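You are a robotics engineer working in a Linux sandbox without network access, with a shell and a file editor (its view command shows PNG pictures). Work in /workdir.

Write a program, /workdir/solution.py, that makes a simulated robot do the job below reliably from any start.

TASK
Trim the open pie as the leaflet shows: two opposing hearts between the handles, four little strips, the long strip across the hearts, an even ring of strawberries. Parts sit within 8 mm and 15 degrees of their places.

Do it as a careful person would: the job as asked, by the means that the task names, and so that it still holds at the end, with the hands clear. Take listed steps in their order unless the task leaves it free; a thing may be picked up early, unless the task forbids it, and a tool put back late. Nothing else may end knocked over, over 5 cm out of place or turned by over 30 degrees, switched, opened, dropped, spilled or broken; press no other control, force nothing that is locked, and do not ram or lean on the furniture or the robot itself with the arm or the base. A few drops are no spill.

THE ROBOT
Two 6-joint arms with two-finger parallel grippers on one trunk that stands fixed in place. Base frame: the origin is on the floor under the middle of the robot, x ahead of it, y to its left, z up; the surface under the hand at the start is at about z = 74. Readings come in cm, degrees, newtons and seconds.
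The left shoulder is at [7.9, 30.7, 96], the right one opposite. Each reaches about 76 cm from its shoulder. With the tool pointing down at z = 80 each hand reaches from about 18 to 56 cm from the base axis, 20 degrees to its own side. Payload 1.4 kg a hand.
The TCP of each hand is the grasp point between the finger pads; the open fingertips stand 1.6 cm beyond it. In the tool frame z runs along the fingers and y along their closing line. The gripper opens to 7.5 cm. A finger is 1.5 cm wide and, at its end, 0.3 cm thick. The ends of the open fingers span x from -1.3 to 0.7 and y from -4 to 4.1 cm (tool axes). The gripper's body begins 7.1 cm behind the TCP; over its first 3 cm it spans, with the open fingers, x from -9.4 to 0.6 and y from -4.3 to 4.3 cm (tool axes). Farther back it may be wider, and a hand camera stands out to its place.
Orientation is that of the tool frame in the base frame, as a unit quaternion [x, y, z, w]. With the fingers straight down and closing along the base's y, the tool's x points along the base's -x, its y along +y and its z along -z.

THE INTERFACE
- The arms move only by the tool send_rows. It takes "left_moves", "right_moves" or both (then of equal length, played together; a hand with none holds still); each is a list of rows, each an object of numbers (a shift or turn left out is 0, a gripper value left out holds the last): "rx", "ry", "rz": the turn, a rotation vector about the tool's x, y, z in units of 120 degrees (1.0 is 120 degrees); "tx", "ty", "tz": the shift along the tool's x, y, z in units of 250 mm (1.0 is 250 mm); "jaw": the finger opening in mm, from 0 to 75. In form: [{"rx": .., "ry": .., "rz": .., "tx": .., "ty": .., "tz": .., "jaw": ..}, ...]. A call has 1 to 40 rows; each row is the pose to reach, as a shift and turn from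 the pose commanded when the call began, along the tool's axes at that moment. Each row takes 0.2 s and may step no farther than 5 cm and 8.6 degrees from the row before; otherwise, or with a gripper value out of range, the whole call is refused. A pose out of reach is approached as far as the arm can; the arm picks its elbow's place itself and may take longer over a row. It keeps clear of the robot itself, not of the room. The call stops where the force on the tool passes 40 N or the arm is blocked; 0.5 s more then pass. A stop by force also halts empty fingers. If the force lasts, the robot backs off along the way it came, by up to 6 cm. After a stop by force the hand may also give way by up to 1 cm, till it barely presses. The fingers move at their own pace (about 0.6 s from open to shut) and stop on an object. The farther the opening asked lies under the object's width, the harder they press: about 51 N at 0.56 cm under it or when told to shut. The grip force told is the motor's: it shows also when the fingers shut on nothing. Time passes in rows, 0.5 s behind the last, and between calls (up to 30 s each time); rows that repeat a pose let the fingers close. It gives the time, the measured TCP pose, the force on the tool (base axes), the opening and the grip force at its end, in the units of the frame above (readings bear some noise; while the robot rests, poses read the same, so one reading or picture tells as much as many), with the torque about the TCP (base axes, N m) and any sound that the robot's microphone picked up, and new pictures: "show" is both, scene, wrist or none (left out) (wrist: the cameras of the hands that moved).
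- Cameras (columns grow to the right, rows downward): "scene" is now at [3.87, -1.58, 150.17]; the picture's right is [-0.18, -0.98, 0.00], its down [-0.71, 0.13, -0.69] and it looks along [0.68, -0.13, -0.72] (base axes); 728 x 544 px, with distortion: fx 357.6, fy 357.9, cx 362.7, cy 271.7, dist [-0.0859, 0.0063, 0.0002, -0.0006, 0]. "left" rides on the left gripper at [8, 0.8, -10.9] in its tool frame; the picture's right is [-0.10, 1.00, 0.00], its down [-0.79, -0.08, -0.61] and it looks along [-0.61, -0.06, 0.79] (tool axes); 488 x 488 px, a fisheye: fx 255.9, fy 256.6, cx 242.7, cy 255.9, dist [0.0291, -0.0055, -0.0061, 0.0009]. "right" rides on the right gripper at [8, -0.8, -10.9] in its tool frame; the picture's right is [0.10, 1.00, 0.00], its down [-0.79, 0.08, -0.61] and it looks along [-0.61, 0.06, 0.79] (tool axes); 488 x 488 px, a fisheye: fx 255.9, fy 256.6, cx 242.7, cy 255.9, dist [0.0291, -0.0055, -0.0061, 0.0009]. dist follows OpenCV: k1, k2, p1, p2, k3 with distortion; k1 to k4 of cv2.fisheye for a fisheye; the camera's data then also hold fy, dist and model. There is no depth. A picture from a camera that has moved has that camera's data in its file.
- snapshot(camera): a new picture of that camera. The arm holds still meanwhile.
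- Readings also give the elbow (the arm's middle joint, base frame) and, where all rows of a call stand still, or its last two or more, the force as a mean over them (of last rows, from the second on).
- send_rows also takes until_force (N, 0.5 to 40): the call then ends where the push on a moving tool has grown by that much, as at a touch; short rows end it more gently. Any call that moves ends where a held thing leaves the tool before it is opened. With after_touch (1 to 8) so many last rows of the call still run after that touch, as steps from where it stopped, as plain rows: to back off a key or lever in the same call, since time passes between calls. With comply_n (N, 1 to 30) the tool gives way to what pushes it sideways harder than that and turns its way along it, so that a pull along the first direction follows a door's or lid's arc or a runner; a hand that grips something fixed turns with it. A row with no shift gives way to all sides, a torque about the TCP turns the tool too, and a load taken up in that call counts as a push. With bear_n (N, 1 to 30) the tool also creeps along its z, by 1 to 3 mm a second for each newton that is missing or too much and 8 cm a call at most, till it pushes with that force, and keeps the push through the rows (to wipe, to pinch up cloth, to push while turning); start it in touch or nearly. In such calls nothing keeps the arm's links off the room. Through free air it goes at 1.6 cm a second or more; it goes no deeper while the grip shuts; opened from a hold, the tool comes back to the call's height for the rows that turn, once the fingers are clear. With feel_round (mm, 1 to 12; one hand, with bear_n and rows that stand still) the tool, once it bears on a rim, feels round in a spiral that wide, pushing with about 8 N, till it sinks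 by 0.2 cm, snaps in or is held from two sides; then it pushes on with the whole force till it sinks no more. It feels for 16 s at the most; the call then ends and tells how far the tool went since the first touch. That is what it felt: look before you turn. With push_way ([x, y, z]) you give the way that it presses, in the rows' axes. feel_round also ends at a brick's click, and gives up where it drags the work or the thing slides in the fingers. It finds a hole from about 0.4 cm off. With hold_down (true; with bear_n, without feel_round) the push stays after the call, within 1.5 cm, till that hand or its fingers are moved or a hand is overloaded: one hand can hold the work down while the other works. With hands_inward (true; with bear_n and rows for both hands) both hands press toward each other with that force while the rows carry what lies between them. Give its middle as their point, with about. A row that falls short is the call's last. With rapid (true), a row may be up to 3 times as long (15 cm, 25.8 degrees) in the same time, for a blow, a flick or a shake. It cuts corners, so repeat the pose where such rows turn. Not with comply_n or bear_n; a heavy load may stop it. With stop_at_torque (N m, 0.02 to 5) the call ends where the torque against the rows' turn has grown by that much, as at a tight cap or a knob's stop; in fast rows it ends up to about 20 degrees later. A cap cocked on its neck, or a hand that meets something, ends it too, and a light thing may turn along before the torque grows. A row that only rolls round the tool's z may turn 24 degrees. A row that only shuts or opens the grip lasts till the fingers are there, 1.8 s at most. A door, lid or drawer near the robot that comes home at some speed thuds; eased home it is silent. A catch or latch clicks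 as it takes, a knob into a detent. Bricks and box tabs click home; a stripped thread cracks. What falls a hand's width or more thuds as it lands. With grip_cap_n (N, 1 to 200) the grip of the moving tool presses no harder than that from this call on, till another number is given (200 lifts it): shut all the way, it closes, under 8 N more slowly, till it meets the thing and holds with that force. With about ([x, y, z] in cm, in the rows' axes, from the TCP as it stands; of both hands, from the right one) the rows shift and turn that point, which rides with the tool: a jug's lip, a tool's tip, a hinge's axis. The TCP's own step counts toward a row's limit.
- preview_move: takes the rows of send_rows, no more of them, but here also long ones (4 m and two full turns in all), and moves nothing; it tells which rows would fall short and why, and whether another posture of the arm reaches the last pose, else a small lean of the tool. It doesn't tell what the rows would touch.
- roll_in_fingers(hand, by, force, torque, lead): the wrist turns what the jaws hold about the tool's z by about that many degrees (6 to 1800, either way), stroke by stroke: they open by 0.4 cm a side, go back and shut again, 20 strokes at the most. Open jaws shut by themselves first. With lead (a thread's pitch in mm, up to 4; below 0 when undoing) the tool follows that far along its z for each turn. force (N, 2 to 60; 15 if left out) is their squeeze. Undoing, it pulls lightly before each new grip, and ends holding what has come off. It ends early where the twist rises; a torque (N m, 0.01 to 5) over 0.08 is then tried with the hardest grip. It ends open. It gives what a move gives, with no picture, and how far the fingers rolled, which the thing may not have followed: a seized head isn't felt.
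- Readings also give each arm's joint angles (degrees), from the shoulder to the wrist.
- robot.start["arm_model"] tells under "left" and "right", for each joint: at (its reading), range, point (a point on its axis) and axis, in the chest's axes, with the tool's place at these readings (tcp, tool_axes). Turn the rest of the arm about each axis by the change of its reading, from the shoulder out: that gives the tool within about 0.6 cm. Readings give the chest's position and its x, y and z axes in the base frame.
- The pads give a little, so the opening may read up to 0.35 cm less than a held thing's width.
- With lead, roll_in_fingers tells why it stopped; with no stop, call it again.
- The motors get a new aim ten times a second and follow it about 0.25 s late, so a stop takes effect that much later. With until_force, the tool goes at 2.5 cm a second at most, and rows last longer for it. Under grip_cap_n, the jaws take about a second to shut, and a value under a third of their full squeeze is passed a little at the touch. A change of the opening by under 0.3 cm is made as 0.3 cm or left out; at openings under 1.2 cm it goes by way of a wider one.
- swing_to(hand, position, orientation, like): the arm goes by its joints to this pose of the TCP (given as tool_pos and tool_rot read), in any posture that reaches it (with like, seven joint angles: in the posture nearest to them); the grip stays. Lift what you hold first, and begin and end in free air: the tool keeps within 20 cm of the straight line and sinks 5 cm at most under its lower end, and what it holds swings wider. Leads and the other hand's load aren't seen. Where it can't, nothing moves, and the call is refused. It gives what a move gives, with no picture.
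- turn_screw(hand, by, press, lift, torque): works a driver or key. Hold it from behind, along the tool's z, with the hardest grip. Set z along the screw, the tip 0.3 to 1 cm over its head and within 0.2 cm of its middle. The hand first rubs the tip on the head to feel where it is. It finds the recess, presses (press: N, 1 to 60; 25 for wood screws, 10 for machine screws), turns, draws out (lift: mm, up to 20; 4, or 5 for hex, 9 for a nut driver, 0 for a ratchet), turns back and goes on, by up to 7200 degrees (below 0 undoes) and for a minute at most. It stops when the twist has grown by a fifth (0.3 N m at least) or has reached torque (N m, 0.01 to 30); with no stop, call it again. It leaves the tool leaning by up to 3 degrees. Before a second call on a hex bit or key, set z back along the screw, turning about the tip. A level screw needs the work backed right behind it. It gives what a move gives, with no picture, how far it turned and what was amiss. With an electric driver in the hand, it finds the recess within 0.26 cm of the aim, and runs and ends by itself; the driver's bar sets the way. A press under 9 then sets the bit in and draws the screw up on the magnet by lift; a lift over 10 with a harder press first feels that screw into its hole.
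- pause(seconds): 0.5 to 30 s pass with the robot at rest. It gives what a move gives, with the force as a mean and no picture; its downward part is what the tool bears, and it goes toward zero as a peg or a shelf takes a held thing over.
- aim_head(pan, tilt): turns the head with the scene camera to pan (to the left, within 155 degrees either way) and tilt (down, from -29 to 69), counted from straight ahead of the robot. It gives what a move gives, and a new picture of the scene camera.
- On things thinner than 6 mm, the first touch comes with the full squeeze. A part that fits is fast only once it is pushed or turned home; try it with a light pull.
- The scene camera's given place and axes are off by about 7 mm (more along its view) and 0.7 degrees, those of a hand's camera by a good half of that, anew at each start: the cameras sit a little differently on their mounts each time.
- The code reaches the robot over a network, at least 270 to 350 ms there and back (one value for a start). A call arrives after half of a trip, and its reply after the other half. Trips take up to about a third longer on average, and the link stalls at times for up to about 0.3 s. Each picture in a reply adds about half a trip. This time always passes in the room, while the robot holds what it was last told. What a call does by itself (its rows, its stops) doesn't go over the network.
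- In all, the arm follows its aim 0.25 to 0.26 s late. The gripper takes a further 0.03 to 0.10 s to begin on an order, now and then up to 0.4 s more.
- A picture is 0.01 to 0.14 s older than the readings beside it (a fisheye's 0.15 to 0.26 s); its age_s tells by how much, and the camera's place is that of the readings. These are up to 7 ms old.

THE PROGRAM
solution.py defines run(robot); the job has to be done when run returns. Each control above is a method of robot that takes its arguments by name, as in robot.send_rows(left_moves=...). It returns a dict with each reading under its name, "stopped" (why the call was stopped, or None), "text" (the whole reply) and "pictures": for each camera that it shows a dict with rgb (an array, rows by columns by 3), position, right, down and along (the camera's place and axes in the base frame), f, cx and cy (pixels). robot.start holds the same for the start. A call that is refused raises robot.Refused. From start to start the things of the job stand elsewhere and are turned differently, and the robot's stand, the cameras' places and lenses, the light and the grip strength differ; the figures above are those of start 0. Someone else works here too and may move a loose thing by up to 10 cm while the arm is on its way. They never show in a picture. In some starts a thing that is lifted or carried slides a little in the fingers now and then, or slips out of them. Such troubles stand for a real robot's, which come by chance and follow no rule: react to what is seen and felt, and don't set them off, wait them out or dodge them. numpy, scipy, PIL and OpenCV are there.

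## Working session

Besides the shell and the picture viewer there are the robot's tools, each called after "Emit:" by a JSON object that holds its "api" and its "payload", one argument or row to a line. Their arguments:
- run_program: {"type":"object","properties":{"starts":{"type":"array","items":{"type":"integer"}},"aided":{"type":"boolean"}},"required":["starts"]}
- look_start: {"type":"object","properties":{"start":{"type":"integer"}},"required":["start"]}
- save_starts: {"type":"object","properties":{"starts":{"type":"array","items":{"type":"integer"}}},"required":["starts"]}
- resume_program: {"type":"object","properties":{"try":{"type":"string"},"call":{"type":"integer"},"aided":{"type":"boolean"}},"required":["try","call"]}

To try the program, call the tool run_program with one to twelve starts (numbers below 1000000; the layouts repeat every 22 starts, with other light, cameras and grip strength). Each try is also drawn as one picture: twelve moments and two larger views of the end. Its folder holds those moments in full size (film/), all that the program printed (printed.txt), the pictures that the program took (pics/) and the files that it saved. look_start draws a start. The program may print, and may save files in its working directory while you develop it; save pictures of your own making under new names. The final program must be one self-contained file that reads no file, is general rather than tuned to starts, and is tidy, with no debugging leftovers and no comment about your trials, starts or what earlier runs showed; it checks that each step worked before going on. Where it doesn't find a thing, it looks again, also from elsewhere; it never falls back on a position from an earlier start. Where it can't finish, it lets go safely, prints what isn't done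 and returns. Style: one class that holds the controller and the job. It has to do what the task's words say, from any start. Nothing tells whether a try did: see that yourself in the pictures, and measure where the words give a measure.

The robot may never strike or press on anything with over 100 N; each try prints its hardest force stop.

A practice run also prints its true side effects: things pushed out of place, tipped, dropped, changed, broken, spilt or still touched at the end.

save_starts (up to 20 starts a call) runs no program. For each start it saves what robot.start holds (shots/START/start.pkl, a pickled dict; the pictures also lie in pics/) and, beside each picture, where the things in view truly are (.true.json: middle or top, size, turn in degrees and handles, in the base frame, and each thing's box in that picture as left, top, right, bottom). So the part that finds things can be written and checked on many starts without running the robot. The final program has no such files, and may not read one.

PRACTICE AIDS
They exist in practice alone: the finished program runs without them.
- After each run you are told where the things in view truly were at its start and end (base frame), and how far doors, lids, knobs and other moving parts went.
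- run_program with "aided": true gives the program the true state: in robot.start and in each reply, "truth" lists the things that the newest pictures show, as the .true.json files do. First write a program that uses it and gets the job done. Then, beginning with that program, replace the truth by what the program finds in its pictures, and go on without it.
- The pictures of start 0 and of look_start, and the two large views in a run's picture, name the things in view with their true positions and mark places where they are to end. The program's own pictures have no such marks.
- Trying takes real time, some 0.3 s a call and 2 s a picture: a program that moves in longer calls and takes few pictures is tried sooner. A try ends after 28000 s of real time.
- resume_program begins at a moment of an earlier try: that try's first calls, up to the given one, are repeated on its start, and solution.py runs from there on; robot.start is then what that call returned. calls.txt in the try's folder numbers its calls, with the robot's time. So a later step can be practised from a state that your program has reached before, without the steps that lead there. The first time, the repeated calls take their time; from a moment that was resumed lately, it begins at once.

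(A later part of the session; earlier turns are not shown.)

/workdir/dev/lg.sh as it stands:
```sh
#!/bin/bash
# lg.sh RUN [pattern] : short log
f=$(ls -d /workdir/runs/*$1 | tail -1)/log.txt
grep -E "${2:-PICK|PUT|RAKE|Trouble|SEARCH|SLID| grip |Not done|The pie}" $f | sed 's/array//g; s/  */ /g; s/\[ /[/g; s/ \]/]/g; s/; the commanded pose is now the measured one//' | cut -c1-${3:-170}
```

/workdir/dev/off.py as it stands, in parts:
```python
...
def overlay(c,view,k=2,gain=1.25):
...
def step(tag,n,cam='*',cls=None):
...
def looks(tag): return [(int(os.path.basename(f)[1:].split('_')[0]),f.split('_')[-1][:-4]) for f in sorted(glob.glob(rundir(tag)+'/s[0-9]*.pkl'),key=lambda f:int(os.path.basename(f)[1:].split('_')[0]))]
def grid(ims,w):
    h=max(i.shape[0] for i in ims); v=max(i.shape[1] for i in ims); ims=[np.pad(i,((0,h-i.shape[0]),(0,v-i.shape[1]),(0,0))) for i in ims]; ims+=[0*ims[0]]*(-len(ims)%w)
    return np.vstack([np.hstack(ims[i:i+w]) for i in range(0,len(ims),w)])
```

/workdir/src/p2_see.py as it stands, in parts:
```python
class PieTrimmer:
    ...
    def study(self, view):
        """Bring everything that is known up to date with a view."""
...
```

Emit:
{"api": "run_program", "payload": {
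  "starts": [100,101,102,103,104,105,106,107,108,109,110,111]
}}

```text
start 100: the program ran to its end; ended at 1283 s after 473 calls; force stops 0; side effects: none; picture: runs/047_start100/film.png
truly, at the start (base frame, cm): thick pastry heart middle [52.5, 33.5, 75.2], turned -122.0 degrees; thick pastry heart middle [49.1, 25.9, 75.2], turned -106.0 degrees; little pastry strip middle [48.1, 40.2, 75.2], turned -60.0 degrees; little pastry strip middle [43.7, 35.1, 75.2], turned -20.0 degrees; little pastry strip middle [41.8, 30.8, 75.2], turned -28.0 degrees; little pastry strip middle [39.9, 26.5, 75.2], turned -20.0 degrees; long pastry strip middle [41.1, 20.5, 75.2], turned -22.0 degrees; hulled strawberry middle [68.9, -47.6, 76.5], turned 151.0 degrees; hulled strawberry middle [65.9, -56.5, 75.2], turned -165.0 degrees; hulled strawberry middle [39.8, -19.0, 75.7], turned -18.0 degrees; hulled strawberry middle [67.4, -25.0, 75.7], turned -125.0 degrees; hulled strawberry middle [58.7, -28.5, 76.5], turned 166.0 degrees; hulled strawberry middle [35.2, -51.1, 75.7], turned 21.0 degrees; hulled strawberry middle [64.3, -43.5, 76.5], turned -96.0 degrees; hulled strawberry middle [49.4, -53.6, 75.2], turned -82.0 degrees; hulled strawberry middle [44.1, -46.4, 75.7], turned -2.0 degrees
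truly, at the end (base frame, cm): thick pastry heart middle [59.5, -8.1, 78.7], turned 89.0 degrees; thick pastry heart middle [59.7, -2.4, 78.7], turned -91.0 degrees; little pastry strip middle [54.7, -7.9, 78.7], turned -61.0 degrees; little pastry strip middle [54.8, -2.5, 78.7], turned -119.0 degrees; little pastry strip middle [64.4, -7.9, 78.7], turned -120.0 degrees; little pastry strip middle [64.4, -2.5, 78.7], turned -62.0 degrees; long pastry strip middle [59.5, -5.2, 79.5], turned -91.0 degrees; hulled strawberry middle [54.2, -12.5, 80.0], turned -151.0 degrees; hulled strawberry middle [50.9, -7.9, 80.0], turned -5.0 degrees; hulled strawberry middle [64.8, 2.3, 80.0], turned 134.0 degrees; hulled strawberry middle [54.5, 2.2, 80.0], turned 174.0 degrees; hulled strawberry middle [67.9, -8.0, 80.0], turned 180.0 degrees; hulled strawberry middle [59.6, 3.9, 80.0], turned 167.0 degrees; hulled strawberry middle [59.3, -14.0, 80.0], turned -21.0 degrees; hulled strawberry middle [51.0, -2.0, 80.0], turned -76.0 degrees; hulled strawberry middle [64.6, -12.5, 80.0], turned -63.0 degrees
The pie is trimmed.
TRUE? own max miss 0.36 pie [60.52 -4.81] 89.6 home [61.89 -4.87 74.02]
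real 1079 s, cpu 57 s

start 101: the program ran to its end; ended at 1327 s after 471 calls; force stops 0; side effects: none; picture: runs/047_start101/film.png
truly, at the start (base frame, cm): thick pastry heart middle [57.5, 39.9, 75.2], turned -94.0 degrees; thick pastry heart middle [58.1, 31.5, 75.2], turned -78.0 degrees; little pastry strip middle [48.7, 41.8, 75.2], turned 0.0 degrees; little pastry strip middle [49.0, 37.1, 75.2], turned 8.0 degrees; little pastry strip middle [49.3, 32.4, 75.2], turned 0.0 degrees; little pastry strip middle [49.7, 27.7, 75.2], turned 8.0 degrees; long pastry strip middle [53.6, 22.9, 75.2], turned 6.0 degrees; hulled strawberry middle [34.3, -21.3, 75.7], turned 87.0 degrees; hulled strawberry middle [65.0, -53.4, 75.7], turned 149.0 degrees; hulled strawberry middle [60.0, -41.8, 76.5], turned -128.0 degrees; hulled strawberry middle [40.7, -38.0, 75.7], turned -84.0 degrees; hulled strawberry middle [45.9, 4.7, 75.7], turned -76.0 degrees; hulled strawberry middle [47.3, -30.0, 75.7], turned 91.0 degrees; hulled strawberry middle [72.5, -25.8, 76.5], turned 141.0 degrees; hulled strawberry middle [67.6, -32.8, 76.5], turned 159.0 degrees; hulled strawberry middle [47.6, -3.3, 75.7], turned -52.0 degrees
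truly, at the end (base frame, cm): thick pastry heart middle [64.9, 3.1, 78.7], turned -89.0 degrees; thick pastry heart middle [64.9, -2.8, 78.7], turned 91.0 degrees; little pastry strip middle [60.0, 2.8, 78.7], turned -118.0 degrees; little pastry strip middle [60.3, -2.8, 78.7], turned 120.0 degrees; little pastry strip middle [69.3, 2.8, 78.7], turned -61.0 degrees; little pastry strip middle [69.7, -2.6, 78.7], turned 62.0 degrees; long pastry strip middle [65.0, 0.1, 79.5], turned -89.0 degrees; hulled strawberry middle [73.5, 2.9, 80.0], turned 103.0 degrees; hulled strawberry middle [56.0, -2.8, 80.0], turned 179.0 degrees; hulled strawberry middle [64.5, 9.0, 80.0], turned -98.0 degrees; hulled strawberry middle [65.1, -8.9, 80.0], turned -160.0 degrees; hulled strawberry middle [70.0, 7.6, 80.0], turned 30.0 degrees; hulled strawberry middle [70.4, -6.9, 80.0], turned 106.0 degrees; hulled strawberry middle [56.4, 2.7, 80.0], turned 126.0 degrees; hulled strawberry middle [59.4, 7.4, 80.0], turned 130.0 degrees; hulled strawberry middle [73.6, -2.5, 80.0], turned -143.0 degrees
Trouble: a heart is not where it was
Trouble: the fingers did not get a heart properly
The pie is trimmed.
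TRUE? own max miss 0.56 pie [65.68 -0.51] 90.2 home [66.64 -0.61 74.03]
real 1086 s, cpu 58 s

start 102: the program ran to its end; ended at 1277 s after 482 calls; force stops 0; side effects: none; picture: runs/047_start102/film.png
truly, at the start (base frame, cm): thick pastry heart middle [61.3, 34.9, 75.2], turned -97.0 degrees; thick pastry heart middle [61.5, 26.5, 75.2], turned -81.0 degrees; little pastry strip middle [52.6, 37.2, 75.2], turned -3.0 degrees; little pastry strip middle [52.7, 32.5, 75.2], turned 5.0 degrees; little pastry strip middle [51.7, 26.9, 75.2], turned -19.0 degrees; little pastry strip middle [52.9, 23.1, 75.2], turned 5.0 degrees; long pastry strip middle [56.6, 18.2, 75.2], turned 3.0 degrees; hulled strawberry middle [43.7, -39.0, 75.2], turned -156.0 degrees; hulled strawberry middle [43.0, 10.6, 75.7], turned -75.0 degrees; hulled strawberry middle [62.1, -46.2, 76.5], turned -81.0 degrees; hulled strawberry middle [74.2, -24.6, 75.7], turned 72.0 degrees; hulled strawberry middle [51.5, -44.7, 76.5], turned 15.0 degrees; hulled strawberry middle [34.2, -21.7, 75.7], turned 151.0 degrees; hulled strawberry middle [69.5, -44.3, 75.7], turned 72.0 degrees; hulled strawberry middle [42.0, -24.9, 75.7], turned 76.0 degrees; hulled strawberry middle [39.2, -45.5, 75.7], turned -37.0 degrees
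truly, at the end (base frame, cm): thick pastry heart middle [59.9, -8.1, 78.7], turned 91.0 degrees; thick pastry heart middle [59.9, -2.4, 78.7], turned -90.0 degrees; little pastry strip middle [55.1, -2.6, 78.7], turned -120.0 degrees; little pastry strip middle [55.1, -7.9, 78.7], turned 119.0 degrees; little pastry strip middle [64.7, -8.0, 78.7], turned -119.0 degrees; little pastry strip middle [64.6, -2.5, 78.7], turned -61.0 degrees; long pastry strip middle [59.9, -5.1, 79.5], turned -89.0 degrees; hulled strawberry middle [51.4, -7.9, 80.0], turned -118.0 degrees; hulled strawberry middle [68.4, -2.5, 80.0], turned -120.0 degrees; hulled strawberry middle [59.8, 4.0, 80.0], turned -6.0 degrees; hulled strawberry middle [54.5, 2.0, 80.0], turned 72.0 degrees; hulled strawberry middle [65.4, 1.9, 80.0], turned 31.0 degrees; hulled strawberry middle [65.1, -12.5, 80.0], turned 91.0 degrees; hulled strawberry middle [54.6, -12.6, 80.0], turned 132.0 degrees; hulled strawberry middle [68.3, -8.0, 80.0], turned 31.0 degrees; hulled strawberry middle [60.0, -14.2, 80.0], turned 68.0 degrees
The pie is trimmed.
TRUE? own max miss 0.29 pie [60.1  -5.25] 90.1 home [61.1  -5.1  74.02]
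real 1081 s, cpu 61 s

start 103: the program ran to its end; ended at 981 s after 362 calls; force stops 0; side effects: none; picture: runs/047_start103/film.png
truly, at the start (base frame, cm): thick pastry heart middle [53.3, 36.7, 75.2], turned 49.0 degrees; thick pastry heart middle [56.5, 27.9, 75.2], turned -51.0 degrees; little pastry strip middle [45.2, 33.6, 75.2], turned 84.0 degrees; little pastry strip middle [45.9, 28.9, 75.2], turned 35.0 degrees; little pastry strip middle [48.3, 24.8, 75.2], turned 27.0 degrees; little pastry strip middle [52.9, 20.5, 75.2], turned -163.0 degrees; long pastry strip middle [56.3, 18.3, 75.2], turned 33.0 degrees; hulled strawberry middle [71.1, -38.3, 75.7], turned -16.0 degrees; hulled strawberry middle [52.5, -35.0, 76.5], turned 64.0 degrees; hulled strawberry middle [68.9, -48.0, 75.7], turned 145.0 degrees; hulled strawberry middle [69.1, -29.4, 75.7], turned 78.0 degrees; hulled strawberry middle [41.7, -54.9, 75.7], turned 58.0 degrees; hulled strawberry middle [40.3, -26.2, 75.7], turned -120.0 degrees; hulled strawberry middle [31.6, -25.5, 75.7], turned -16.0 degrees; hulled strawberry middle [40.5, -39.1, 75.7], turned 176.0 degrees; hulled strawberry middle [55.8, -54.8, 75.7], turned 97.0 degrees
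truly, at the end (base frame, cm): thick pastry heart middle [60.0, -8.1, 78.7], turned 90.0 degrees; thick pastry heart middle [60.0, -2.3, 78.7], turned -89.0 degrees; little pastry strip middle [55.2, -7.9, 78.7], turned -60.0 degrees; little pastry strip middle [55.0, -2.4, 78.7], turned 62.0 degrees; little pastry strip middle [65.0, -7.9, 78.7], turned 61.0 degrees; little pastry strip middle [64.7, -2.5, 78.7], turned 119.0 degrees; long pastry strip middle [59.9, -5.2, 79.5], turned -90.0 degrees; hulled strawberry middle [51.4, -2.4, 80.0], turned -16.0 degrees; hulled strawberry middle [68.5, -7.9, 80.0], turned 108.0 degrees; hulled strawberry middle [51.4, -7.9, 80.0], turned -170.0 degrees; hulled strawberry middle [54.6, -12.6, 80.0], turned 106.0 degrees; hulled strawberry middle [59.9, -14.3, 80.0], turned 147.0 degrees; hulled strawberry middle [68.5, -2.4, 80.0], turned -105.0 degrees; hulled strawberry middle [65.3, -12.6, 80.0], turned -107.0 degrees; hulled strawberry middle [59.9, 3.8, 80.0], turned -154.0 degrees; hulled strawberry middle [54.6, 2.2, 80.0], turned 96.0 degrees
The pie is trimmed.
TRUE? own max miss 0.26 pie [59.72 -5.36] 89.7 home [60.64 -5.29 74.  ]
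real 844 s, cpu 49 s

start 104: the program ran to its end; ended at 1520 s after 561 calls; force stops 0; side effects: none; picture: runs/047_start104/film.png
truly, at the start (base frame, cm): thick pastry heart middle [50.8, 25.1, 75.2], turned -91.0 degrees; thick pastry heart middle [53.0, 14.7, 75.2], turned -17.0 degrees; little pastry strip middle [42.0, 26.5, 75.2], turned 3.0 degrees; little pastry strip middle [42.5, 21.8, 75.2], turned 11.0 degrees; little pastry strip middle [43.1, 17.1, 75.2], turned 3.0 degrees; little pastry strip middle [43.7, 12.5, 75.2], turned 11.0 degrees; long pastry strip middle [47.9, 8.0, 75.2], turned 9.0 degrees; hulled strawberry middle [74.7, -52.1, 75.2], turned 109.0 degrees; hulled strawberry middle [75.4, -44.2, 75.2], turned 135.0 degrees; hulled strawberry middle [35.3, -27.3, 75.7], turned 89.0 degrees; hulled strawberry middle [65.6, -49.9, 76.5], turned 128.0 degrees; hulled strawberry middle [51.0, -52.9, 75.9], turned -112.0 degrees; hulled strawberry middle [71.8, -33.0, 75.2], turned 169.0 degrees; hulled strawberry middle [35.7, -53.6, 75.7], turned -28.0 degrees; hulled strawberry middle [69.4, -57.3, 76.5], turned -18.0 degrees; hulled strawberry middle [62.5, -44.0, 76.5], turned -104.0 degrees
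truly, at the end (base frame, cm): thick pastry heart middle [59.5, -18.5, 78.7], turned 91.0 degrees; thick pastry heart middle [59.7, -12.8, 78.7], turned -91.0 degrees; little pastry strip middle [54.7, -18.3, 78.7], turned -61.0 degrees; little pastry strip middle [54.7, -12.8, 78.7], turned 60.0 degrees; little pastry strip middle [64.1, -18.3, 78.7], turned -120.0 degrees; little pastry strip middle [64.4, -12.8, 78.7], turned -61.0 degrees; long pastry strip middle [59.4, -15.5, 79.5], turned 88.0 degrees; hulled strawberry middle [51.0, -12.6, 80.0], turned 89.0 degrees; hulled strawberry middle [50.8, -18.2, 80.0], turned 139.0 degrees; hulled strawberry middle [59.6, -6.4, 80.0], turned -64.0 degrees; hulled strawberry middle [59.5, -24.5, 80.0], turned -158.0 degrees; hulled strawberry middle [64.8, -8.2, 80.0], turned 21.0 degrees; hulled strawberry middle [54.2, -22.6, 80.0], turned 149.0 degrees; hulled strawberry middle [68.0, -18.5, 80.0], turned -44.0 degrees; hulled strawberry middle [54.1, -8.2, 80.0], turned -20.0 degrees; hulled strawberry middle [64.8, -22.7, 80.0], turned 16.0 degrees
Trouble: a berry is not where it was
Trouble: the hand fell short of its aim
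The pie is trimmed.
TRUE? own max miss 0.24 pie [ 59.66 -14.97] 89.1 home [ 61.04 -14.73  74.01]
real 1302 s, cpu 76 s

start 105: the program ran to its end; ended at 1171 s after 434 calls; force stops 0; side effects: none; picture: runs/047_start105/film.png
truly, at the start (base frame, cm): thick pastry heart middle [55.3, 34.9, 75.2], turned 143.0 degrees; thick pastry heart middle [57.4, 26.3, 75.2], turned 176.0 degrees; little pastry strip middle [47.5, 33.9, 75.2], turned -155.0 degrees; little pastry strip middle [46.4, 30.5, 75.2], turned 8.0 degrees; little pastry strip middle [46.7, 25.8, 75.2], turned 0.0 degrees; little pastry strip middle [48.5, 21.9, 75.2], turned -115.0 degrees; long pastry strip middle [50.9, 16.3, 75.2], turned 6.0 degrees; hulled strawberry middle [38.2, -19.0, 75.7], turned -159.0 degrees; hulled strawberry middle [30.3, -30.1, 75.7], turned -128.0 degrees; hulled strawberry middle [47.6, -51.4, 76.5], turned -130.0 degrees; hulled strawberry middle [50.1, -39.3, 76.5], turned -128.0 degrees; hulled strawberry middle [64.3, -51.6, 76.5], turned -133.0 degrees; hulled strawberry middle [58.4, -43.2, 76.5], turned -22.0 degrees; hulled strawberry middle [74.5, -25.7, 75.7], turned -83.0 degrees; hulled strawberry middle [69.4, -28.5, 75.7], turned 162.0 degrees; hulled strawberry middle [71.8, -40.1, 75.7], turned 165.0 degrees
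truly, at the end (base frame, cm): thick pastry heart middle [59.7, -2.1, 78.7], turned -89.0 degrees; thick pastry heart middle [59.7, -8.1, 78.7], turned 90.0 degrees; little pastry strip middle [54.8, -2.5, 78.7], turned -117.0 degrees; little pastry strip middle [54.9, -7.8, 78.7], turned -60.0 degrees; little pastry strip middle [64.5, -2.3, 78.7], turned -60.0 degrees; little pastry strip middle [64.5, -7.7, 78.7], turned -117.0 degrees; long pastry strip middle [59.6, -5.1, 79.5], turned -90.0 degrees; hulled strawberry middle [65.0, -12.4, 80.0], turned 114.0 degrees; hulled strawberry middle [59.7, -14.0, 80.0], turned 142.0 degrees; hulled strawberry middle [59.6, 3.9, 80.0], turned -98.0 degrees; hulled strawberry middle [68.3, -7.7, 80.0], turned -127.0 degrees; hulled strawberry middle [54.5, -12.3, 80.0], turned -71.0 degrees; hulled strawberry middle [64.8, 2.6, 80.0], turned 23.0 degrees; hulled strawberry middle [51.0, -2.4, 80.0], turned -114.0 degrees; hulled strawberry middle [54.4, 2.2, 80.0], turned 134.0 degrees; hulled strawberry middle [51.2, -7.9, 80.0], turned -164.0 degrees
The pie is trimmed.
TRUE? own max miss 0.35 pie [60.74 -4.47] 91.3 home [61.94 -4.45 74.02]
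real 997 s, cpu 56 s

start 106: the program ran to its end; ended at 1377 s after 509 calls; force stops 0; side effects: none; picture: runs/047_start106/film.png
truly, at the start (base frame, cm): thick pastry heart middle [60.9, 38.2, 75.2], turned -124.0 degrees; thick pastry heart middle [61.7, 29.2, 75.2], turned -87.0 degrees; little pastry strip middle [54.0, 40.7, 75.2], turned -9.0 degrees; little pastry strip middle [53.6, 36.1, 75.2], turned -1.0 degrees; little pastry strip middle [53.2, 31.4, 75.2], turned -9.0 degrees; little pastry strip middle [52.8, 26.7, 75.2], turned -1.0 degrees; long pastry strip middle [55.9, 21.4, 75.2], turned -3.0 degrees; hulled strawberry middle [44.1, -13.9, 75.7], turned -17.0 degrees; hulled strawberry middle [56.0, -17.4, 75.2], turned -2.0 degrees; hulled strawberry middle [37.7, -26.5, 75.7], turned -166.0 degrees; hulled strawberry middle [50.2, -29.6, 76.5], turned -16.0 degrees; hulled strawberry middle [70.8, -33.0, 75.7], turned -177.0 degrees; hulled strawberry middle [44.0, -40.3, 75.7], turned -33.0 degrees; hulled strawberry middle [63.1, -44.0, 76.5], turned -82.0 degrees; hulled strawberry middle [61.2, -21.6, 76.5], turned 11.0 degrees; hulled strawberry middle [56.7, -50.3, 75.7], turned -22.0 degrees
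truly, at the end (base frame, cm): thick pastry heart middle [59.5, 3.0, 78.7], turned -89.0 degrees; thick pastry heart middle [59.9, -2.7, 78.7], turned 92.0 degrees; little pastry strip middle [54.8, 2.7, 78.7], turned -119.0 degrees; little pastry strip middle [55.2, -2.8, 78.7], turned -60.0 degrees; little pastry strip middle [64.6, 2.8, 78.7], turned -60.0 degrees; little pastry strip middle [64.5, -2.5, 78.7], turned 61.0 degrees; long pastry strip middle [59.8, 0.1, 79.5], turned -89.0 degrees; hulled strawberry middle [68.2, 3.0, 80.0], turned 91.0 degrees; hulled strawberry middle [51.0, 2.6, 80.0], turned -31.0 degrees; hulled strawberry middle [65.2, -7.2, 80.0], turned 74.0 degrees; hulled strawberry middle [68.3, -2.6, 80.0], turned -15.0 degrees; hulled strawberry middle [54.1, 7.5, 80.0], turned 153.0 degrees; hulled strawberry middle [64.9, 7.5, 80.0], turned 30.0 degrees; hulled strawberry middle [59.5, 9.2, 80.0], turned -34.0 degrees; hulled strawberry middle [51.3, -2.7, 80.0], turned 29.0 degrees; hulled strawberry middle [59.9, -8.9, 80.0], turned 69.0 degrees
Trouble: a berry slipped out of the fingers
The pie is trimmed.
TRUE? own max miss 0.48 pie [60.92  0.43] 90.3 home [62.03  0.19 74.04]
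real 1151 s, cpu 68 s

start 107: the program ran to its end; ended at 1035 s after 379 calls; force stops 0; side effects: none; picture: runs/047_start107/film.png
truly, at the start (base frame, cm): thick pastry heart middle [53.3, 34.7, 75.2], turned -111.0 degrees; thick pastry heart middle [49.7, 25.4, 75.2], turned -21.0 degrees; little pastry strip middle [43.8, 38.5, 75.2], turned -16.0 degrees; little pastry strip middle [44.4, 34.5, 75.2], turned -9.0 degrees; little pastry strip middle [43.4, 29.9, 75.2], turned -17.0 degrees; little pastry strip middle [42.3, 25.3, 75.2], turned -9.0 degrees; long pastry strip middle [44.8, 19.6, 75.2], turned -11.0 degrees; hulled strawberry middle [29.4, -37.4, 75.7], turned -123.0 degrees; hulled strawberry middle [66.3, -49.7, 75.7], turned 67.0 degrees; hulled strawberry middle [50.1, -28.2, 76.5], turned -158.0 degrees; hulled strawberry middle [43.7, -40.7, 75.2], turned 116.0 degrees; hulled strawberry middle [29.0, -29.6, 75.7], turned -88.0 degrees; hulled strawberry middle [63.1, -26.7, 76.5], turned 32.0 degrees; hulled strawberry middle [64.0, -42.2, 76.5], turned 80.0 degrees; hulled strawberry middle [69.2, -33.6, 75.7], turned 119.0 degrees; hulled strawberry middle [74.9, -28.4, 75.7], turned 40.0 degrees
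truly, at the end (base frame, cm): thick pastry heart middle [59.6, -8.0, 78.7], turned 90.0 degrees; thick pastry heart middle [59.7, -2.4, 78.7], turned -89.0 degrees; little pastry strip middle [55.0, -7.8, 78.7], turned 119.0 degrees; little pastry strip middle [54.9, -2.3, 78.7], turned -119.0 degrees; little pastry strip middle [64.5, -7.8, 78.7], turned -118.0 degrees; little pastry strip middle [64.6, -2.5, 78.7], turned -61.0 degrees; long pastry strip middle [59.5, -5.2, 79.5], turned -90.0 degrees; hulled strawberry middle [59.6, -14.0, 80.0], turned -168.0 degrees; hulled strawberry middle [54.4, -12.4, 80.0], turned 127.0 degrees; hulled strawberry middle [68.3, -2.2, 80.0], turned -129.0 degrees; hulled strawberry middle [51.1, -7.9, 80.0], turned 25.0 degrees; hulled strawberry middle [65.0, -12.4, 80.0], turned -164.0 degrees; hulled strawberry middle [68.1, -7.9, 80.0], turned 77.0 degrees; hulled strawberry middle [59.5, 3.9, 80.0], turned 155.0 degrees; hulled strawberry middle [54.4, 2.1, 80.0], turned 88.0 degrees; hulled strawberry middle [51.1, -2.4, 80.0], turned 26.0 degrees
The pie is trimmed.
TRUE? own max miss 0.19 pie [60.06 -4.76] 90.0 home [61.26 -4.83 74.02]
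real 886 s, cpu 50 s

start 108: the program ran to its end; ended at 1258 s after 464 calls; force stops 0; side effects: none; picture: runs/047_start108/film.png
truly, at the start (base frame, cm): thick pastry heart middle [51.3, 22.6, 75.2], turned -104.0 degrees; thick pastry heart middle [50.4, 14.3, 75.2], turned -88.0 degrees; little pastry strip middle [42.9, 26.0, 75.2], turned -10.0 degrees; little pastry strip middle [42.5, 21.3, 75.2], turned -2.0 degrees; little pastry strip middle [42.0, 16.6, 75.2], turned -10.0 degrees; little pastry strip middle [41.5, 12.0, 75.2], turned -2.0 degrees; long pastry strip middle [44.6, 6.6, 75.2], turned -4.0 degrees; hulled strawberry middle [33.5, -41.7, 75.7], turned 134.0 degrees; hulled strawberry middle [35.0, -21.2, 75.7], turned -32.0 degrees; hulled strawberry middle [56.2, -50.8, 76.5], turned -22.0 degrees; hulled strawberry middle [52.2, -62.7, 75.7], turned 69.0 degrees; hulled strawberry middle [44.5, -30.9, 75.7], turned 107.0 degrees; hulled strawberry middle [71.3, -36.0, 75.7], turned 88.0 degrees; hulled strawberry middle [42.6, -47.3, 75.7], turned 138.0 degrees; hulled strawberry middle [60.2, -61.8, 75.2], turned -170.0 degrees; hulled strawberry middle [43.8, -54.7, 75.2], turned 99.0 degrees
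truly, at the end (base frame, cm): thick pastry heart middle [59.7, -17.9, 78.7], turned 91.0 degrees; thick pastry heart middle [59.6, -12.1, 78.7], turned -89.0 degrees; little pastry strip middle [54.8, -17.8, 78.7], turned -60.0 degrees; little pastry strip middle [54.7, -12.3, 78.7], turned 62.0 degrees; little pastry strip middle [64.6, -17.7, 78.7], turned -118.0 degrees; little pastry strip middle [64.4, -12.3, 78.7], turned -61.0 degrees; long pastry strip middle [59.6, -14.9, 79.5], turned 91.0 degrees; hulled strawberry middle [68.2, -17.7, 80.0], turned 89.0 degrees; hulled strawberry middle [68.3, -12.1, 80.0], turned -47.0 degrees; hulled strawberry middle [65.1, -22.1, 80.0], turned 114.0 degrees; hulled strawberry middle [59.7, -24.0, 80.0], turned 160.0 degrees; hulled strawberry middle [64.8, -7.5, 80.0], turned -164.0 degrees; hulled strawberry middle [54.0, -7.8, 80.0], turned 58.0 degrees; hulled strawberry middle [59.5, -6.0, 80.0], turned -88.0 degrees; hulled strawberry middle [51.1, -12.3, 80.0], turned -97.0 degrees; hulled strawberry middle [54.5, -22.3, 80.0], turned 178.0 degrees
Trouble: a berry is not where it was
The pie is trimmed.
TRUE? own max miss 0.53 pie [ 60.12 -15.03] 89.8 home [ 61.35 -14.98  74.03]
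real 1063 s, cpu 56 s

start 109: the program ran to its end; ended at 1450 s after 532 calls; force stops 0; side effects: none; picture: runs/047_start109/film.png
truly, at the start (base frame, cm): thick pastry heart middle [52.3, 35.3, 75.2], turned -77.0 degrees; thick pastry heart middle [58.2, 26.1, 75.2], turned 48.0 degrees; little pastry strip middle [43.3, 34.6, 75.2], turned 17.0 degrees; little pastry strip middle [45.0, 30.2, 75.2], turned 25.0 degrees; little pastry strip middle [46.7, 25.8, 75.2], turned 17.0 degrees; little pastry strip middle [48.4, 21.4, 75.2], turned 25.0 degrees; long pastry strip middle [53.5, 18.0, 75.2], turned 23.0 degrees; hulled strawberry middle [59.9, -58.0, 75.7], turned 63.0 degrees; hulled strawberry middle [43.0, -26.2, 75.7], turned -52.0 degrees; hulled strawberry middle [72.8, -27.4, 75.7], turned -90.0 degrees; hulled strawberry middle [67.9, -31.9, 75.7], turned -176.0 degrees; hulled strawberry middle [61.9, -41.6, 76.5], turned -154.0 degrees; hulled strawberry middle [42.3, -20.7, 75.7], turned -59.0 degrees; hulled strawberry middle [40.7, -32.0, 75.7], turned -134.0 degrees; hulled strawberry middle [55.1, -40.2, 76.5], turned 64.0 degrees; hulled strawberry middle [60.2, -47.9, 76.5], turned -58.0 degrees
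truly, at the end (base frame, cm): thick pastry heart middle [60.3, -3.0, 78.7], turned -92.0 degrees; thick pastry heart middle [60.3, -8.8, 78.7], turned 89.0 degrees; little pastry strip middle [55.8, -3.0, 78.7], turned 65.0 degrees; little pastry strip middle [55.3, -8.4, 78.7], turned -62.0 degrees; little pastry strip middle [65.2, -3.5, 78.7], turned -63.0 degrees; little pastry strip middle [64.9, -8.5, 78.7], turned 61.0 degrees; long pastry strip middle [60.3, -5.9, 79.5], turned -92.0 degrees; hulled strawberry middle [51.6, -8.6, 80.0], turned 95.0 degrees; hulled strawberry middle [68.9, -3.5, 80.0], turned 7.0 degrees; hulled strawberry middle [51.3, -3.1, 80.0], turned -137.0 degrees; hulled strawberry middle [55.3, 1.5, 80.0], turned 153.0 degrees; hulled strawberry middle [60.4, 2.9, 80.0], turned -110.0 degrees; hulled strawberry middle [65.5, -13.1, 80.0], turned 179.0 degrees; hulled strawberry middle [68.9, -8.8, 80.0], turned -135.0 degrees; hulled strawberry middle [65.8, 1.2, 80.0], turned 166.0 degrees; hulled strawberry middle [54.9, -13.0, 80.0], turned -16.0 degrees
The pie is trimmed.
TRUE? own max miss 0.51 pie [61.44 -5.27] 88.5 home [62.49 -4.61 74.01]
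real 1292 s, cpu 74 s

start 110: the program ran to its end; ended at 1359 s after 490 calls; force stops 0; side effects: none; picture: runs/047_start110/film.png
truly, at the start (base frame, cm): thick pastry heart middle [54.6, 26.0, 75.2], turned 99.0 degrees; thick pastry heart middle [51.4, 17.1, 75.2], turned -90.0 degrees; little pastry strip middle [44.4, 29.2, 75.2], turned -12.0 degrees; little pastry strip middle [43.7, 24.5, 75.2], turned -4.0 degrees; little pastry strip middle [42.0, 20.9, 75.2], turned -34.0 degrees; little pastry strip middle [42.4, 15.2, 75.2], turned -4.0 degrees; long pastry strip middle [45.2, 9.7, 75.2], turned -6.0 degrees; hulled strawberry middle [68.6, -54.0, 75.7], turned 51.0 degrees; hulled strawberry middle [37.2, -33.3, 75.7], turned -60.0 degrees; hulled strawberry middle [72.6, -48.3, 75.7], turned 127.0 degrees; hulled strawberry middle [49.0, -51.1, 76.5], turned 86.0 degrees; hulled strawberry middle [28.8, -32.9, 75.7], turned -19.0 degrees; hulled strawberry middle [48.7, -64.0, 75.7], turned 172.0 degrees; hulled strawberry middle [54.9, -43.3, 76.5], turned 178.0 degrees; hulled strawberry middle [71.7, -61.1, 75.7], turned 73.0 degrees; hulled strawberry middle [35.6, -21.1, 75.7], turned -87.0 degrees
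truly, at the end (base frame, cm): thick pastry heart middle [59.7, -18.6, 78.7], turned 92.0 degrees; thick pastry heart middle [59.6, -12.7, 78.7], turned -89.0 degrees; little pastry strip middle [54.7, -12.9, 78.7], turned -118.0 degrees; little pastry strip middle [54.7, -18.4, 78.7], turned -59.0 degrees; little pastry strip middle [64.3, -12.7, 78.7], turned -59.0 degrees; little pastry strip middle [64.6, -18.1, 78.7], turned -117.0 degrees; long pastry strip middle [59.6, -15.6, 79.5], turned 92.0 degrees; hulled strawberry middle [53.7, -8.2, 80.0], turned 38.0 degrees; hulled strawberry middle [68.3, -18.1, 80.0], turned -59.0 degrees; hulled strawberry middle [50.9, -12.8, 80.0], turned 117.0 degrees; hulled strawberry middle [64.8, -8.1, 80.0], turned 91.0 degrees; hulled strawberry middle [65.3, -22.7, 80.0], turned -76.0 degrees; hulled strawberry middle [59.5, -6.3, 80.0], turned 144.0 degrees; hulled strawberry middle [59.7, -24.6, 80.0], turned -165.0 degrees; hulled strawberry middle [51.2, -18.5, 80.0], turned 57.0 degrees; hulled strawberry middle [68.1, -12.4, 80.0], turned -86.0 degrees
The pie is trimmed.
TRUE? own max miss 0.57 pie [ 61.   -14.68] 92.0 home [ 62.37 -14.23  74.02]
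real 1160 s, cpu 60 s

start 111: the program ran to its end; ended at 1276 s after 485 calls; force stops 0; side effects: none; picture: runs/047_start111/film.png
truly, at the start (base frame, cm): thick pastry heart middle [54.3, 27.8, 75.2], turned -75.0 degrees; thick pastry heart middle [55.4, 21.5, 75.2], turned -158.0 degrees; little pastry strip middle [45.0, 24.9, 75.2], turned -137.0 degrees; little pastry strip middle [47.2, 22.3, 75.2], turned 27.0 degrees; little pastry strip middle [49.1, 18.0, 75.2], turned 19.0 degrees; little pastry strip middle [49.8, 13.9, 75.2], turned -122.0 degrees; long pastry strip middle [56.3, 10.5, 75.2], turned 25.0 degrees; hulled strawberry middle [48.8, -30.0, 75.2], turned 46.0 degrees; hulled strawberry middle [68.8, -54.7, 75.7], turned 19.0 degrees; hulled strawberry middle [36.8, -33.7, 75.7], turned -103.0 degrees; hulled strawberry middle [73.7, -33.9, 75.7], turned -175.0 degrees; hulled strawberry middle [42.0, -33.0, 75.7], turned -153.0 degrees; hulled strawberry middle [37.5, -26.4, 75.7], turned -39.0 degrees; hulled strawberry middle [51.6, -44.1, 76.5], turned 76.0 degrees; hulled strawberry middle [38.9, -47.5, 75.7], turned 132.0 degrees; hulled strawberry middle [69.2, -35.5, 75.2], turned -89.0 degrees
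truly, at the end (base frame, cm): thick pastry heart middle [59.7, -12.0, 78.7], turned -89.0 degrees; thick pastry heart middle [59.8, -17.9, 78.7], turned 91.0 degrees; little pastry strip middle [54.9, -12.3, 78.7], turned -118.0 degrees; little pastry strip middle [54.8, -17.7, 78.7], turned -60.0 degrees; little pastry strip middle [64.7, -17.7, 78.7], turned 62.0 degrees; little pastry strip middle [64.5, -12.4, 78.7], turned 120.0 degrees; long pastry strip middle [59.7, -15.0, 79.5], turned -89.0 degrees; hulled strawberry middle [51.3, -12.3, 80.0], turned -87.0 degrees; hulled strawberry middle [54.5, -7.9, 80.0], turned 4.0 degrees; hulled strawberry middle [65.2, -22.2, 80.0], turned -88.0 degrees; hulled strawberry middle [54.6, -22.2, 80.0], turned 139.0 degrees; hulled strawberry middle [68.5, -17.7, 80.0], turned 177.0 degrees; hulled strawberry middle [64.7, -7.5, 80.0], turned 33.0 degrees; hulled strawberry middle [59.7, -23.9, 80.0], turned -104.0 degrees; hulled strawberry middle [59.5, -5.8, 80.0], turned -108.0 degrees; hulled strawberry middle [51.2, -17.6, 80.0], turned -15.0 degrees
The pie is trimmed.
TRUE? own max miss 0.32 pie [ 60.42 -14.55] 90.0 home [ 61.49 -14.82  74.03]
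real 1091 s, cpu 61 s
```

```bash
cd /workdir && ls runs/047_start104 | grep -v '^s[0-9]' ; ls runs/047_start104/film; dev/lg.sh 047_start104 "PICK|PUT|RAKE|Trouble|SEARCH|SLID" 150 | grep -B3 -A4 Trouble; echo; dev/lg.sh 047_start101 "PICK|PUT|RAKE|Trouble|SEARCH|SLID| grip " 190 | grep -B3 -A4 Trouble
```

```text
calls.pkl
calls.txt
end.pkl
film
film.png
log.txt
pics
printed.txt
solution.py
world.pkl
00_0s.png
01_54s.png
02_99s.png
03_165s.png
04_250s.png
05_384s.png
06_537s.png
07_744s.png
08_926s.png
09_1143s.png
10_1342s.png
11_1520s.png
 19 83.0 PICK berry11 right cost 0.2 at [35.22 -26.83 75.69] to [34.5 -37. 75.7] tilt 2/2 slant -0.00 w 2.79 jaw 3.5 q [6. 30. 107. 39. -0. -6.]
Trouble: a berry is not where it was
 20 92.0 PICK berry8 right cost 0.3 at [41.04 -18.67 75.65] to [34.5 -37. 75.7] tilt 6/6 slant 0.00 w 2.79 jaw 3.5 q [17. 39. 91. 43. 0. 6.]
 32 121.4 PUT berry8 seen [34.52 -37.02 75.7] yaw -15 off [0.02 -0.02 0.] 
 32 121.4 SLIDE -20.0 [61.05 -14.74 74.] 89.72330643996439
 54 181.9 SLID [57.47 -14.71 74.01] 89.64411951325266 False 
--
316 882.1 PICK berry10 right cost 2.5 at [65.48 -49.69 76.53] to [43.41 -23.74 80.] tilt 38/38 slant 0.00 w 2.79 jaw 3.5 q [-19. 70. 36. 36. -2. 1.]
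330 918.2 PUT berry10 seen [43.51 -23.78 79.98] yaw 59 off [0.1 -0.04 -0.02] miss 12 0.12 0 
330 918.2 PICK berry12 right cost 5.2 at [69.15 -57.12 76.6] to [38.36 -7.38 80.] tilt 53/50 slant 0.00 w 2.79 jaw 3.5 q [-22. 77. 30. 20. 6. 9.]
Trouble: the hand fell short of its aim
339 945.5 PICK berry12 right cost 7.8 at [69.61 -57.32 76.4] to [38.36 -7.38 80.] tilt 52/58 slant -0.00 w 2.78 jaw 3.5 q [-22. 79. 24. 24. 6. 9.]
354 983.2 PUT berry12 seen [38.21 -7.39 79.98] yaw -31 off [-0.16 -0.01 -0.02] miss 8 0.16 0 
354 983.2 PICK berry16 right cost 6.0 at [71.74 -32.81 75.17] lying to [48.5 -40.5 75.21] tilt 49/49 slant -0.25 w 3.15 jaw 3.8 q [-8. 74. 34. 31. -29
369 1021.5 PUT berry16 seen [48.58 -40.82 75.21] yaw -4 lying off [0.08 -0.32 0.01] 

156 466.2 grip True w4.30 448/2 420/5 (420/10)
162 483.5 PUT heart0 seen [49.49 -3.41 78.71] yaw 91 off [-0.03 -0.03 0.01] miss 0 0.07 1 
162 483.5 PICK heart1 left cost 1.5 at [58.66 39.56 75.19] to [49.52 2.43 78.7] tilt 18/18 slant -0.00 w 4.30 jaw 5.0 q [13. 62. 43. 62. 17. 66.]
Trouble: a heart is not where it was
165 495.3 PICK heart1 right cost 6.2 at [56.95 -9.48 78.7] to [45. -23. 74.4] tilt 21/22 slant 0.00 w 4.30 jaw 5.0 q [22. 61. 39. 57. -4. -9.]
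187 541.0 grip False w4.30 451/0 423/1 (423/0) 500/1 441/1 413/0 (413/0) 500/0 430/1 403/0 (403/0) 500/0 430/2 403/1 (403/1)
Trouble: the fingers did not get a heart properly
189 545.1 PICK heart1 left cost 3.3 at [58.64 30.26 75.2] to [49.47 2.38 78.7] tilt 18/18 slant 0.01 w 4.30 jaw 5.0 q [3. 60. 48. 60. 18. 69.]
200 574.6 grip True w4.30 451/0 423/8 (423/13)
206 591.0 PUT heart1 seen [49.44 2.45 78.71] yaw -90 off [-0.02 0.07 0.01] miss 1 0.08 0 
206 591.0 PICK little_strip5 left cost 2.2 at [50.74 27.45 75.22] to [54.36 -3.25 78.7] tilt 30/30 slant -0.00 w 3.60 jaw 4.3 q [4. 44. 79. 50. 31. 89.]
```

View /workdir/runs/047_start104/film.png

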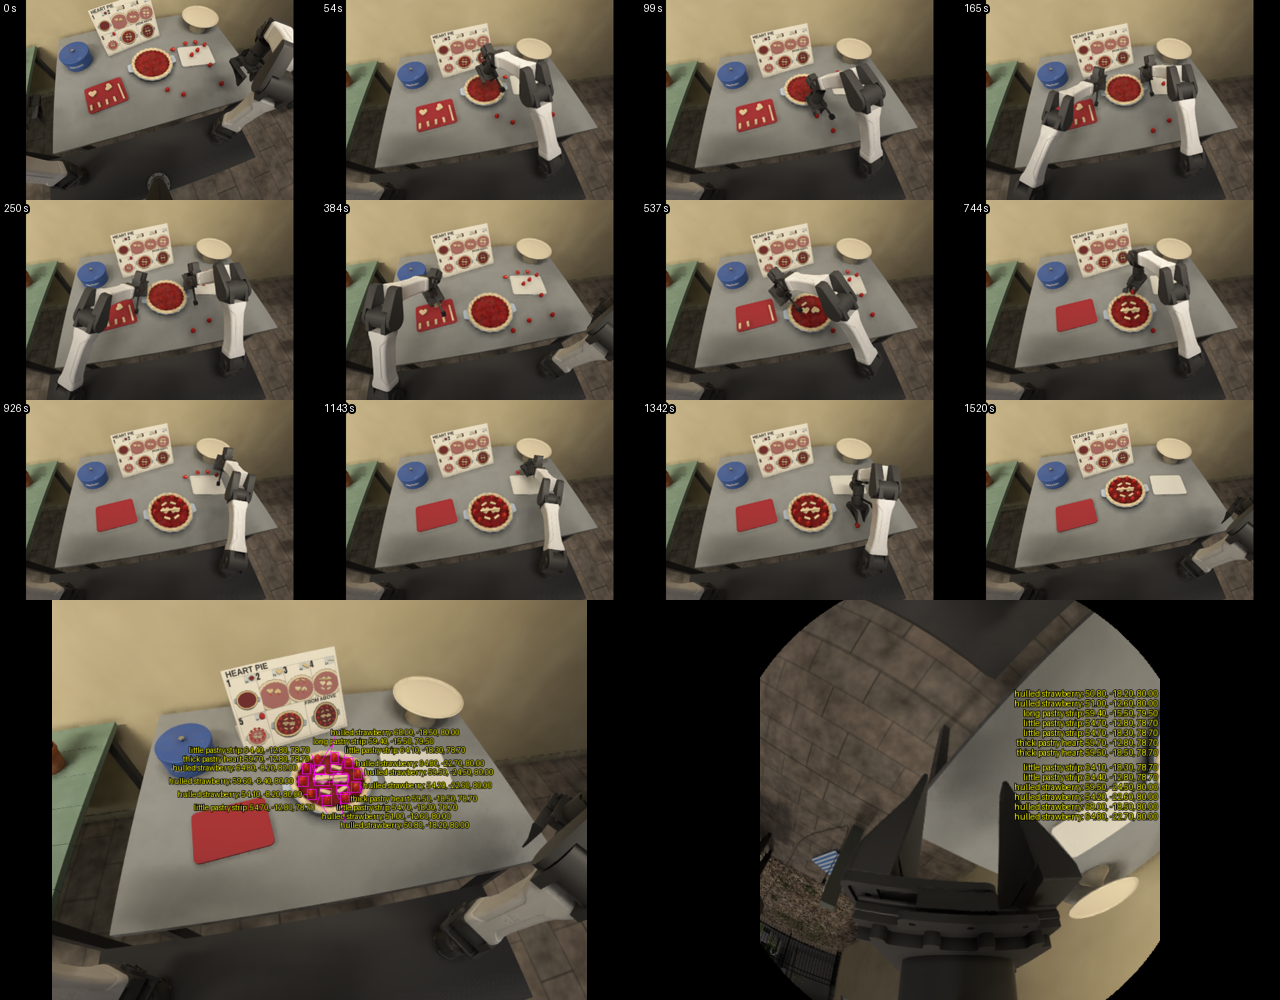

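```bash
cd /workdir && sed -n '/^162 .*PICK/,/^189 .*PICK/p' runs/047_start101/log.txt | cut -c1-150; python - <<'E'
import sys; sys.path.insert(0,'dev')
from off import *
ims=[]
for n,cam in looks('047_start101'):
    if 163<=n<=175:
        c,v=step('047_start101',n,cam); c.study(v); ims.append(np.clip(overlay(c,v,1),0,255).astype(np.uint8)); print(n,cam)
cv2.imwrite('tmp/v.png',grid(ims[:6],3)[:,:,::-1])
E
```

```text
162 483.5 PICK heart1 left cost 1.5 at [58.66 39.56 75.19]  to [49.52  2.43 78.7 ] tilt 18/18 slant -0.00 w 4.30 jaw 5.0 q [13. 62. 43. 62. 17. 66.]
163 489.5    look left pick 0.1s cam [-0.09  0.08 -0.25  0.33  0.26 -0.16] seen 12 pie
164 492.2    look left pick 0.1s cam [ 0.01  0.01 -0.03 -0.07 -0.07  0.02] seen 8  -heart1
Trouble: a heart is not where it was
165 495.3    look left pick 0.2s cam [-0.06 -0.15  0.06  0.17 -0.08 -0.14] seen 12 pie +heart1
165 495.3 PICK heart1 right cost 6.2 at [56.95 -9.48 78.7 ]  to [ 45.  -23.   74.4] tilt 21/22 slant 0.00 w 4.30 jaw 5.0 q [22. 61. 39. 57. -4. -9.]
169 513.5    look right pick 0.1s cam [-0.06  0.08 -0.06 -0.02 -0.06 -0.09] seen 6 pie
170 516.2    look right pick 0.1s cam [ 0.04  0.03  0.02  0.01 -0.07 -0.14] seen 3 pie
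172 520.2      settled [ 0.05  0.02 -0.05]
187 541.0      grip False w4.30 451/0 423/1 (423/0) 500/1 441/1 413/0 (413/0) 500/0 430/1 403/0 (403/0) 500/0 430/2 403/1 (403/1)
Trouble: the fingers did not get a heart properly
189 545.1    look right pick 0.2s cam [ 0.01 -0.01  0.03 -0.11  0.15  0.06] seen 7 pie +heart1
189 545.1 PICK heart1 left cost 3.3 at [58.64 30.26 75.2 ]  to [49.47  2.38 78.7 ] tilt 18/18 slant 0.01 w 4.30 jaw 5.0 q [ 3. 60. 48. 60. 18. 69.]
163 left
164 left
165 left
169 right
170 right
```

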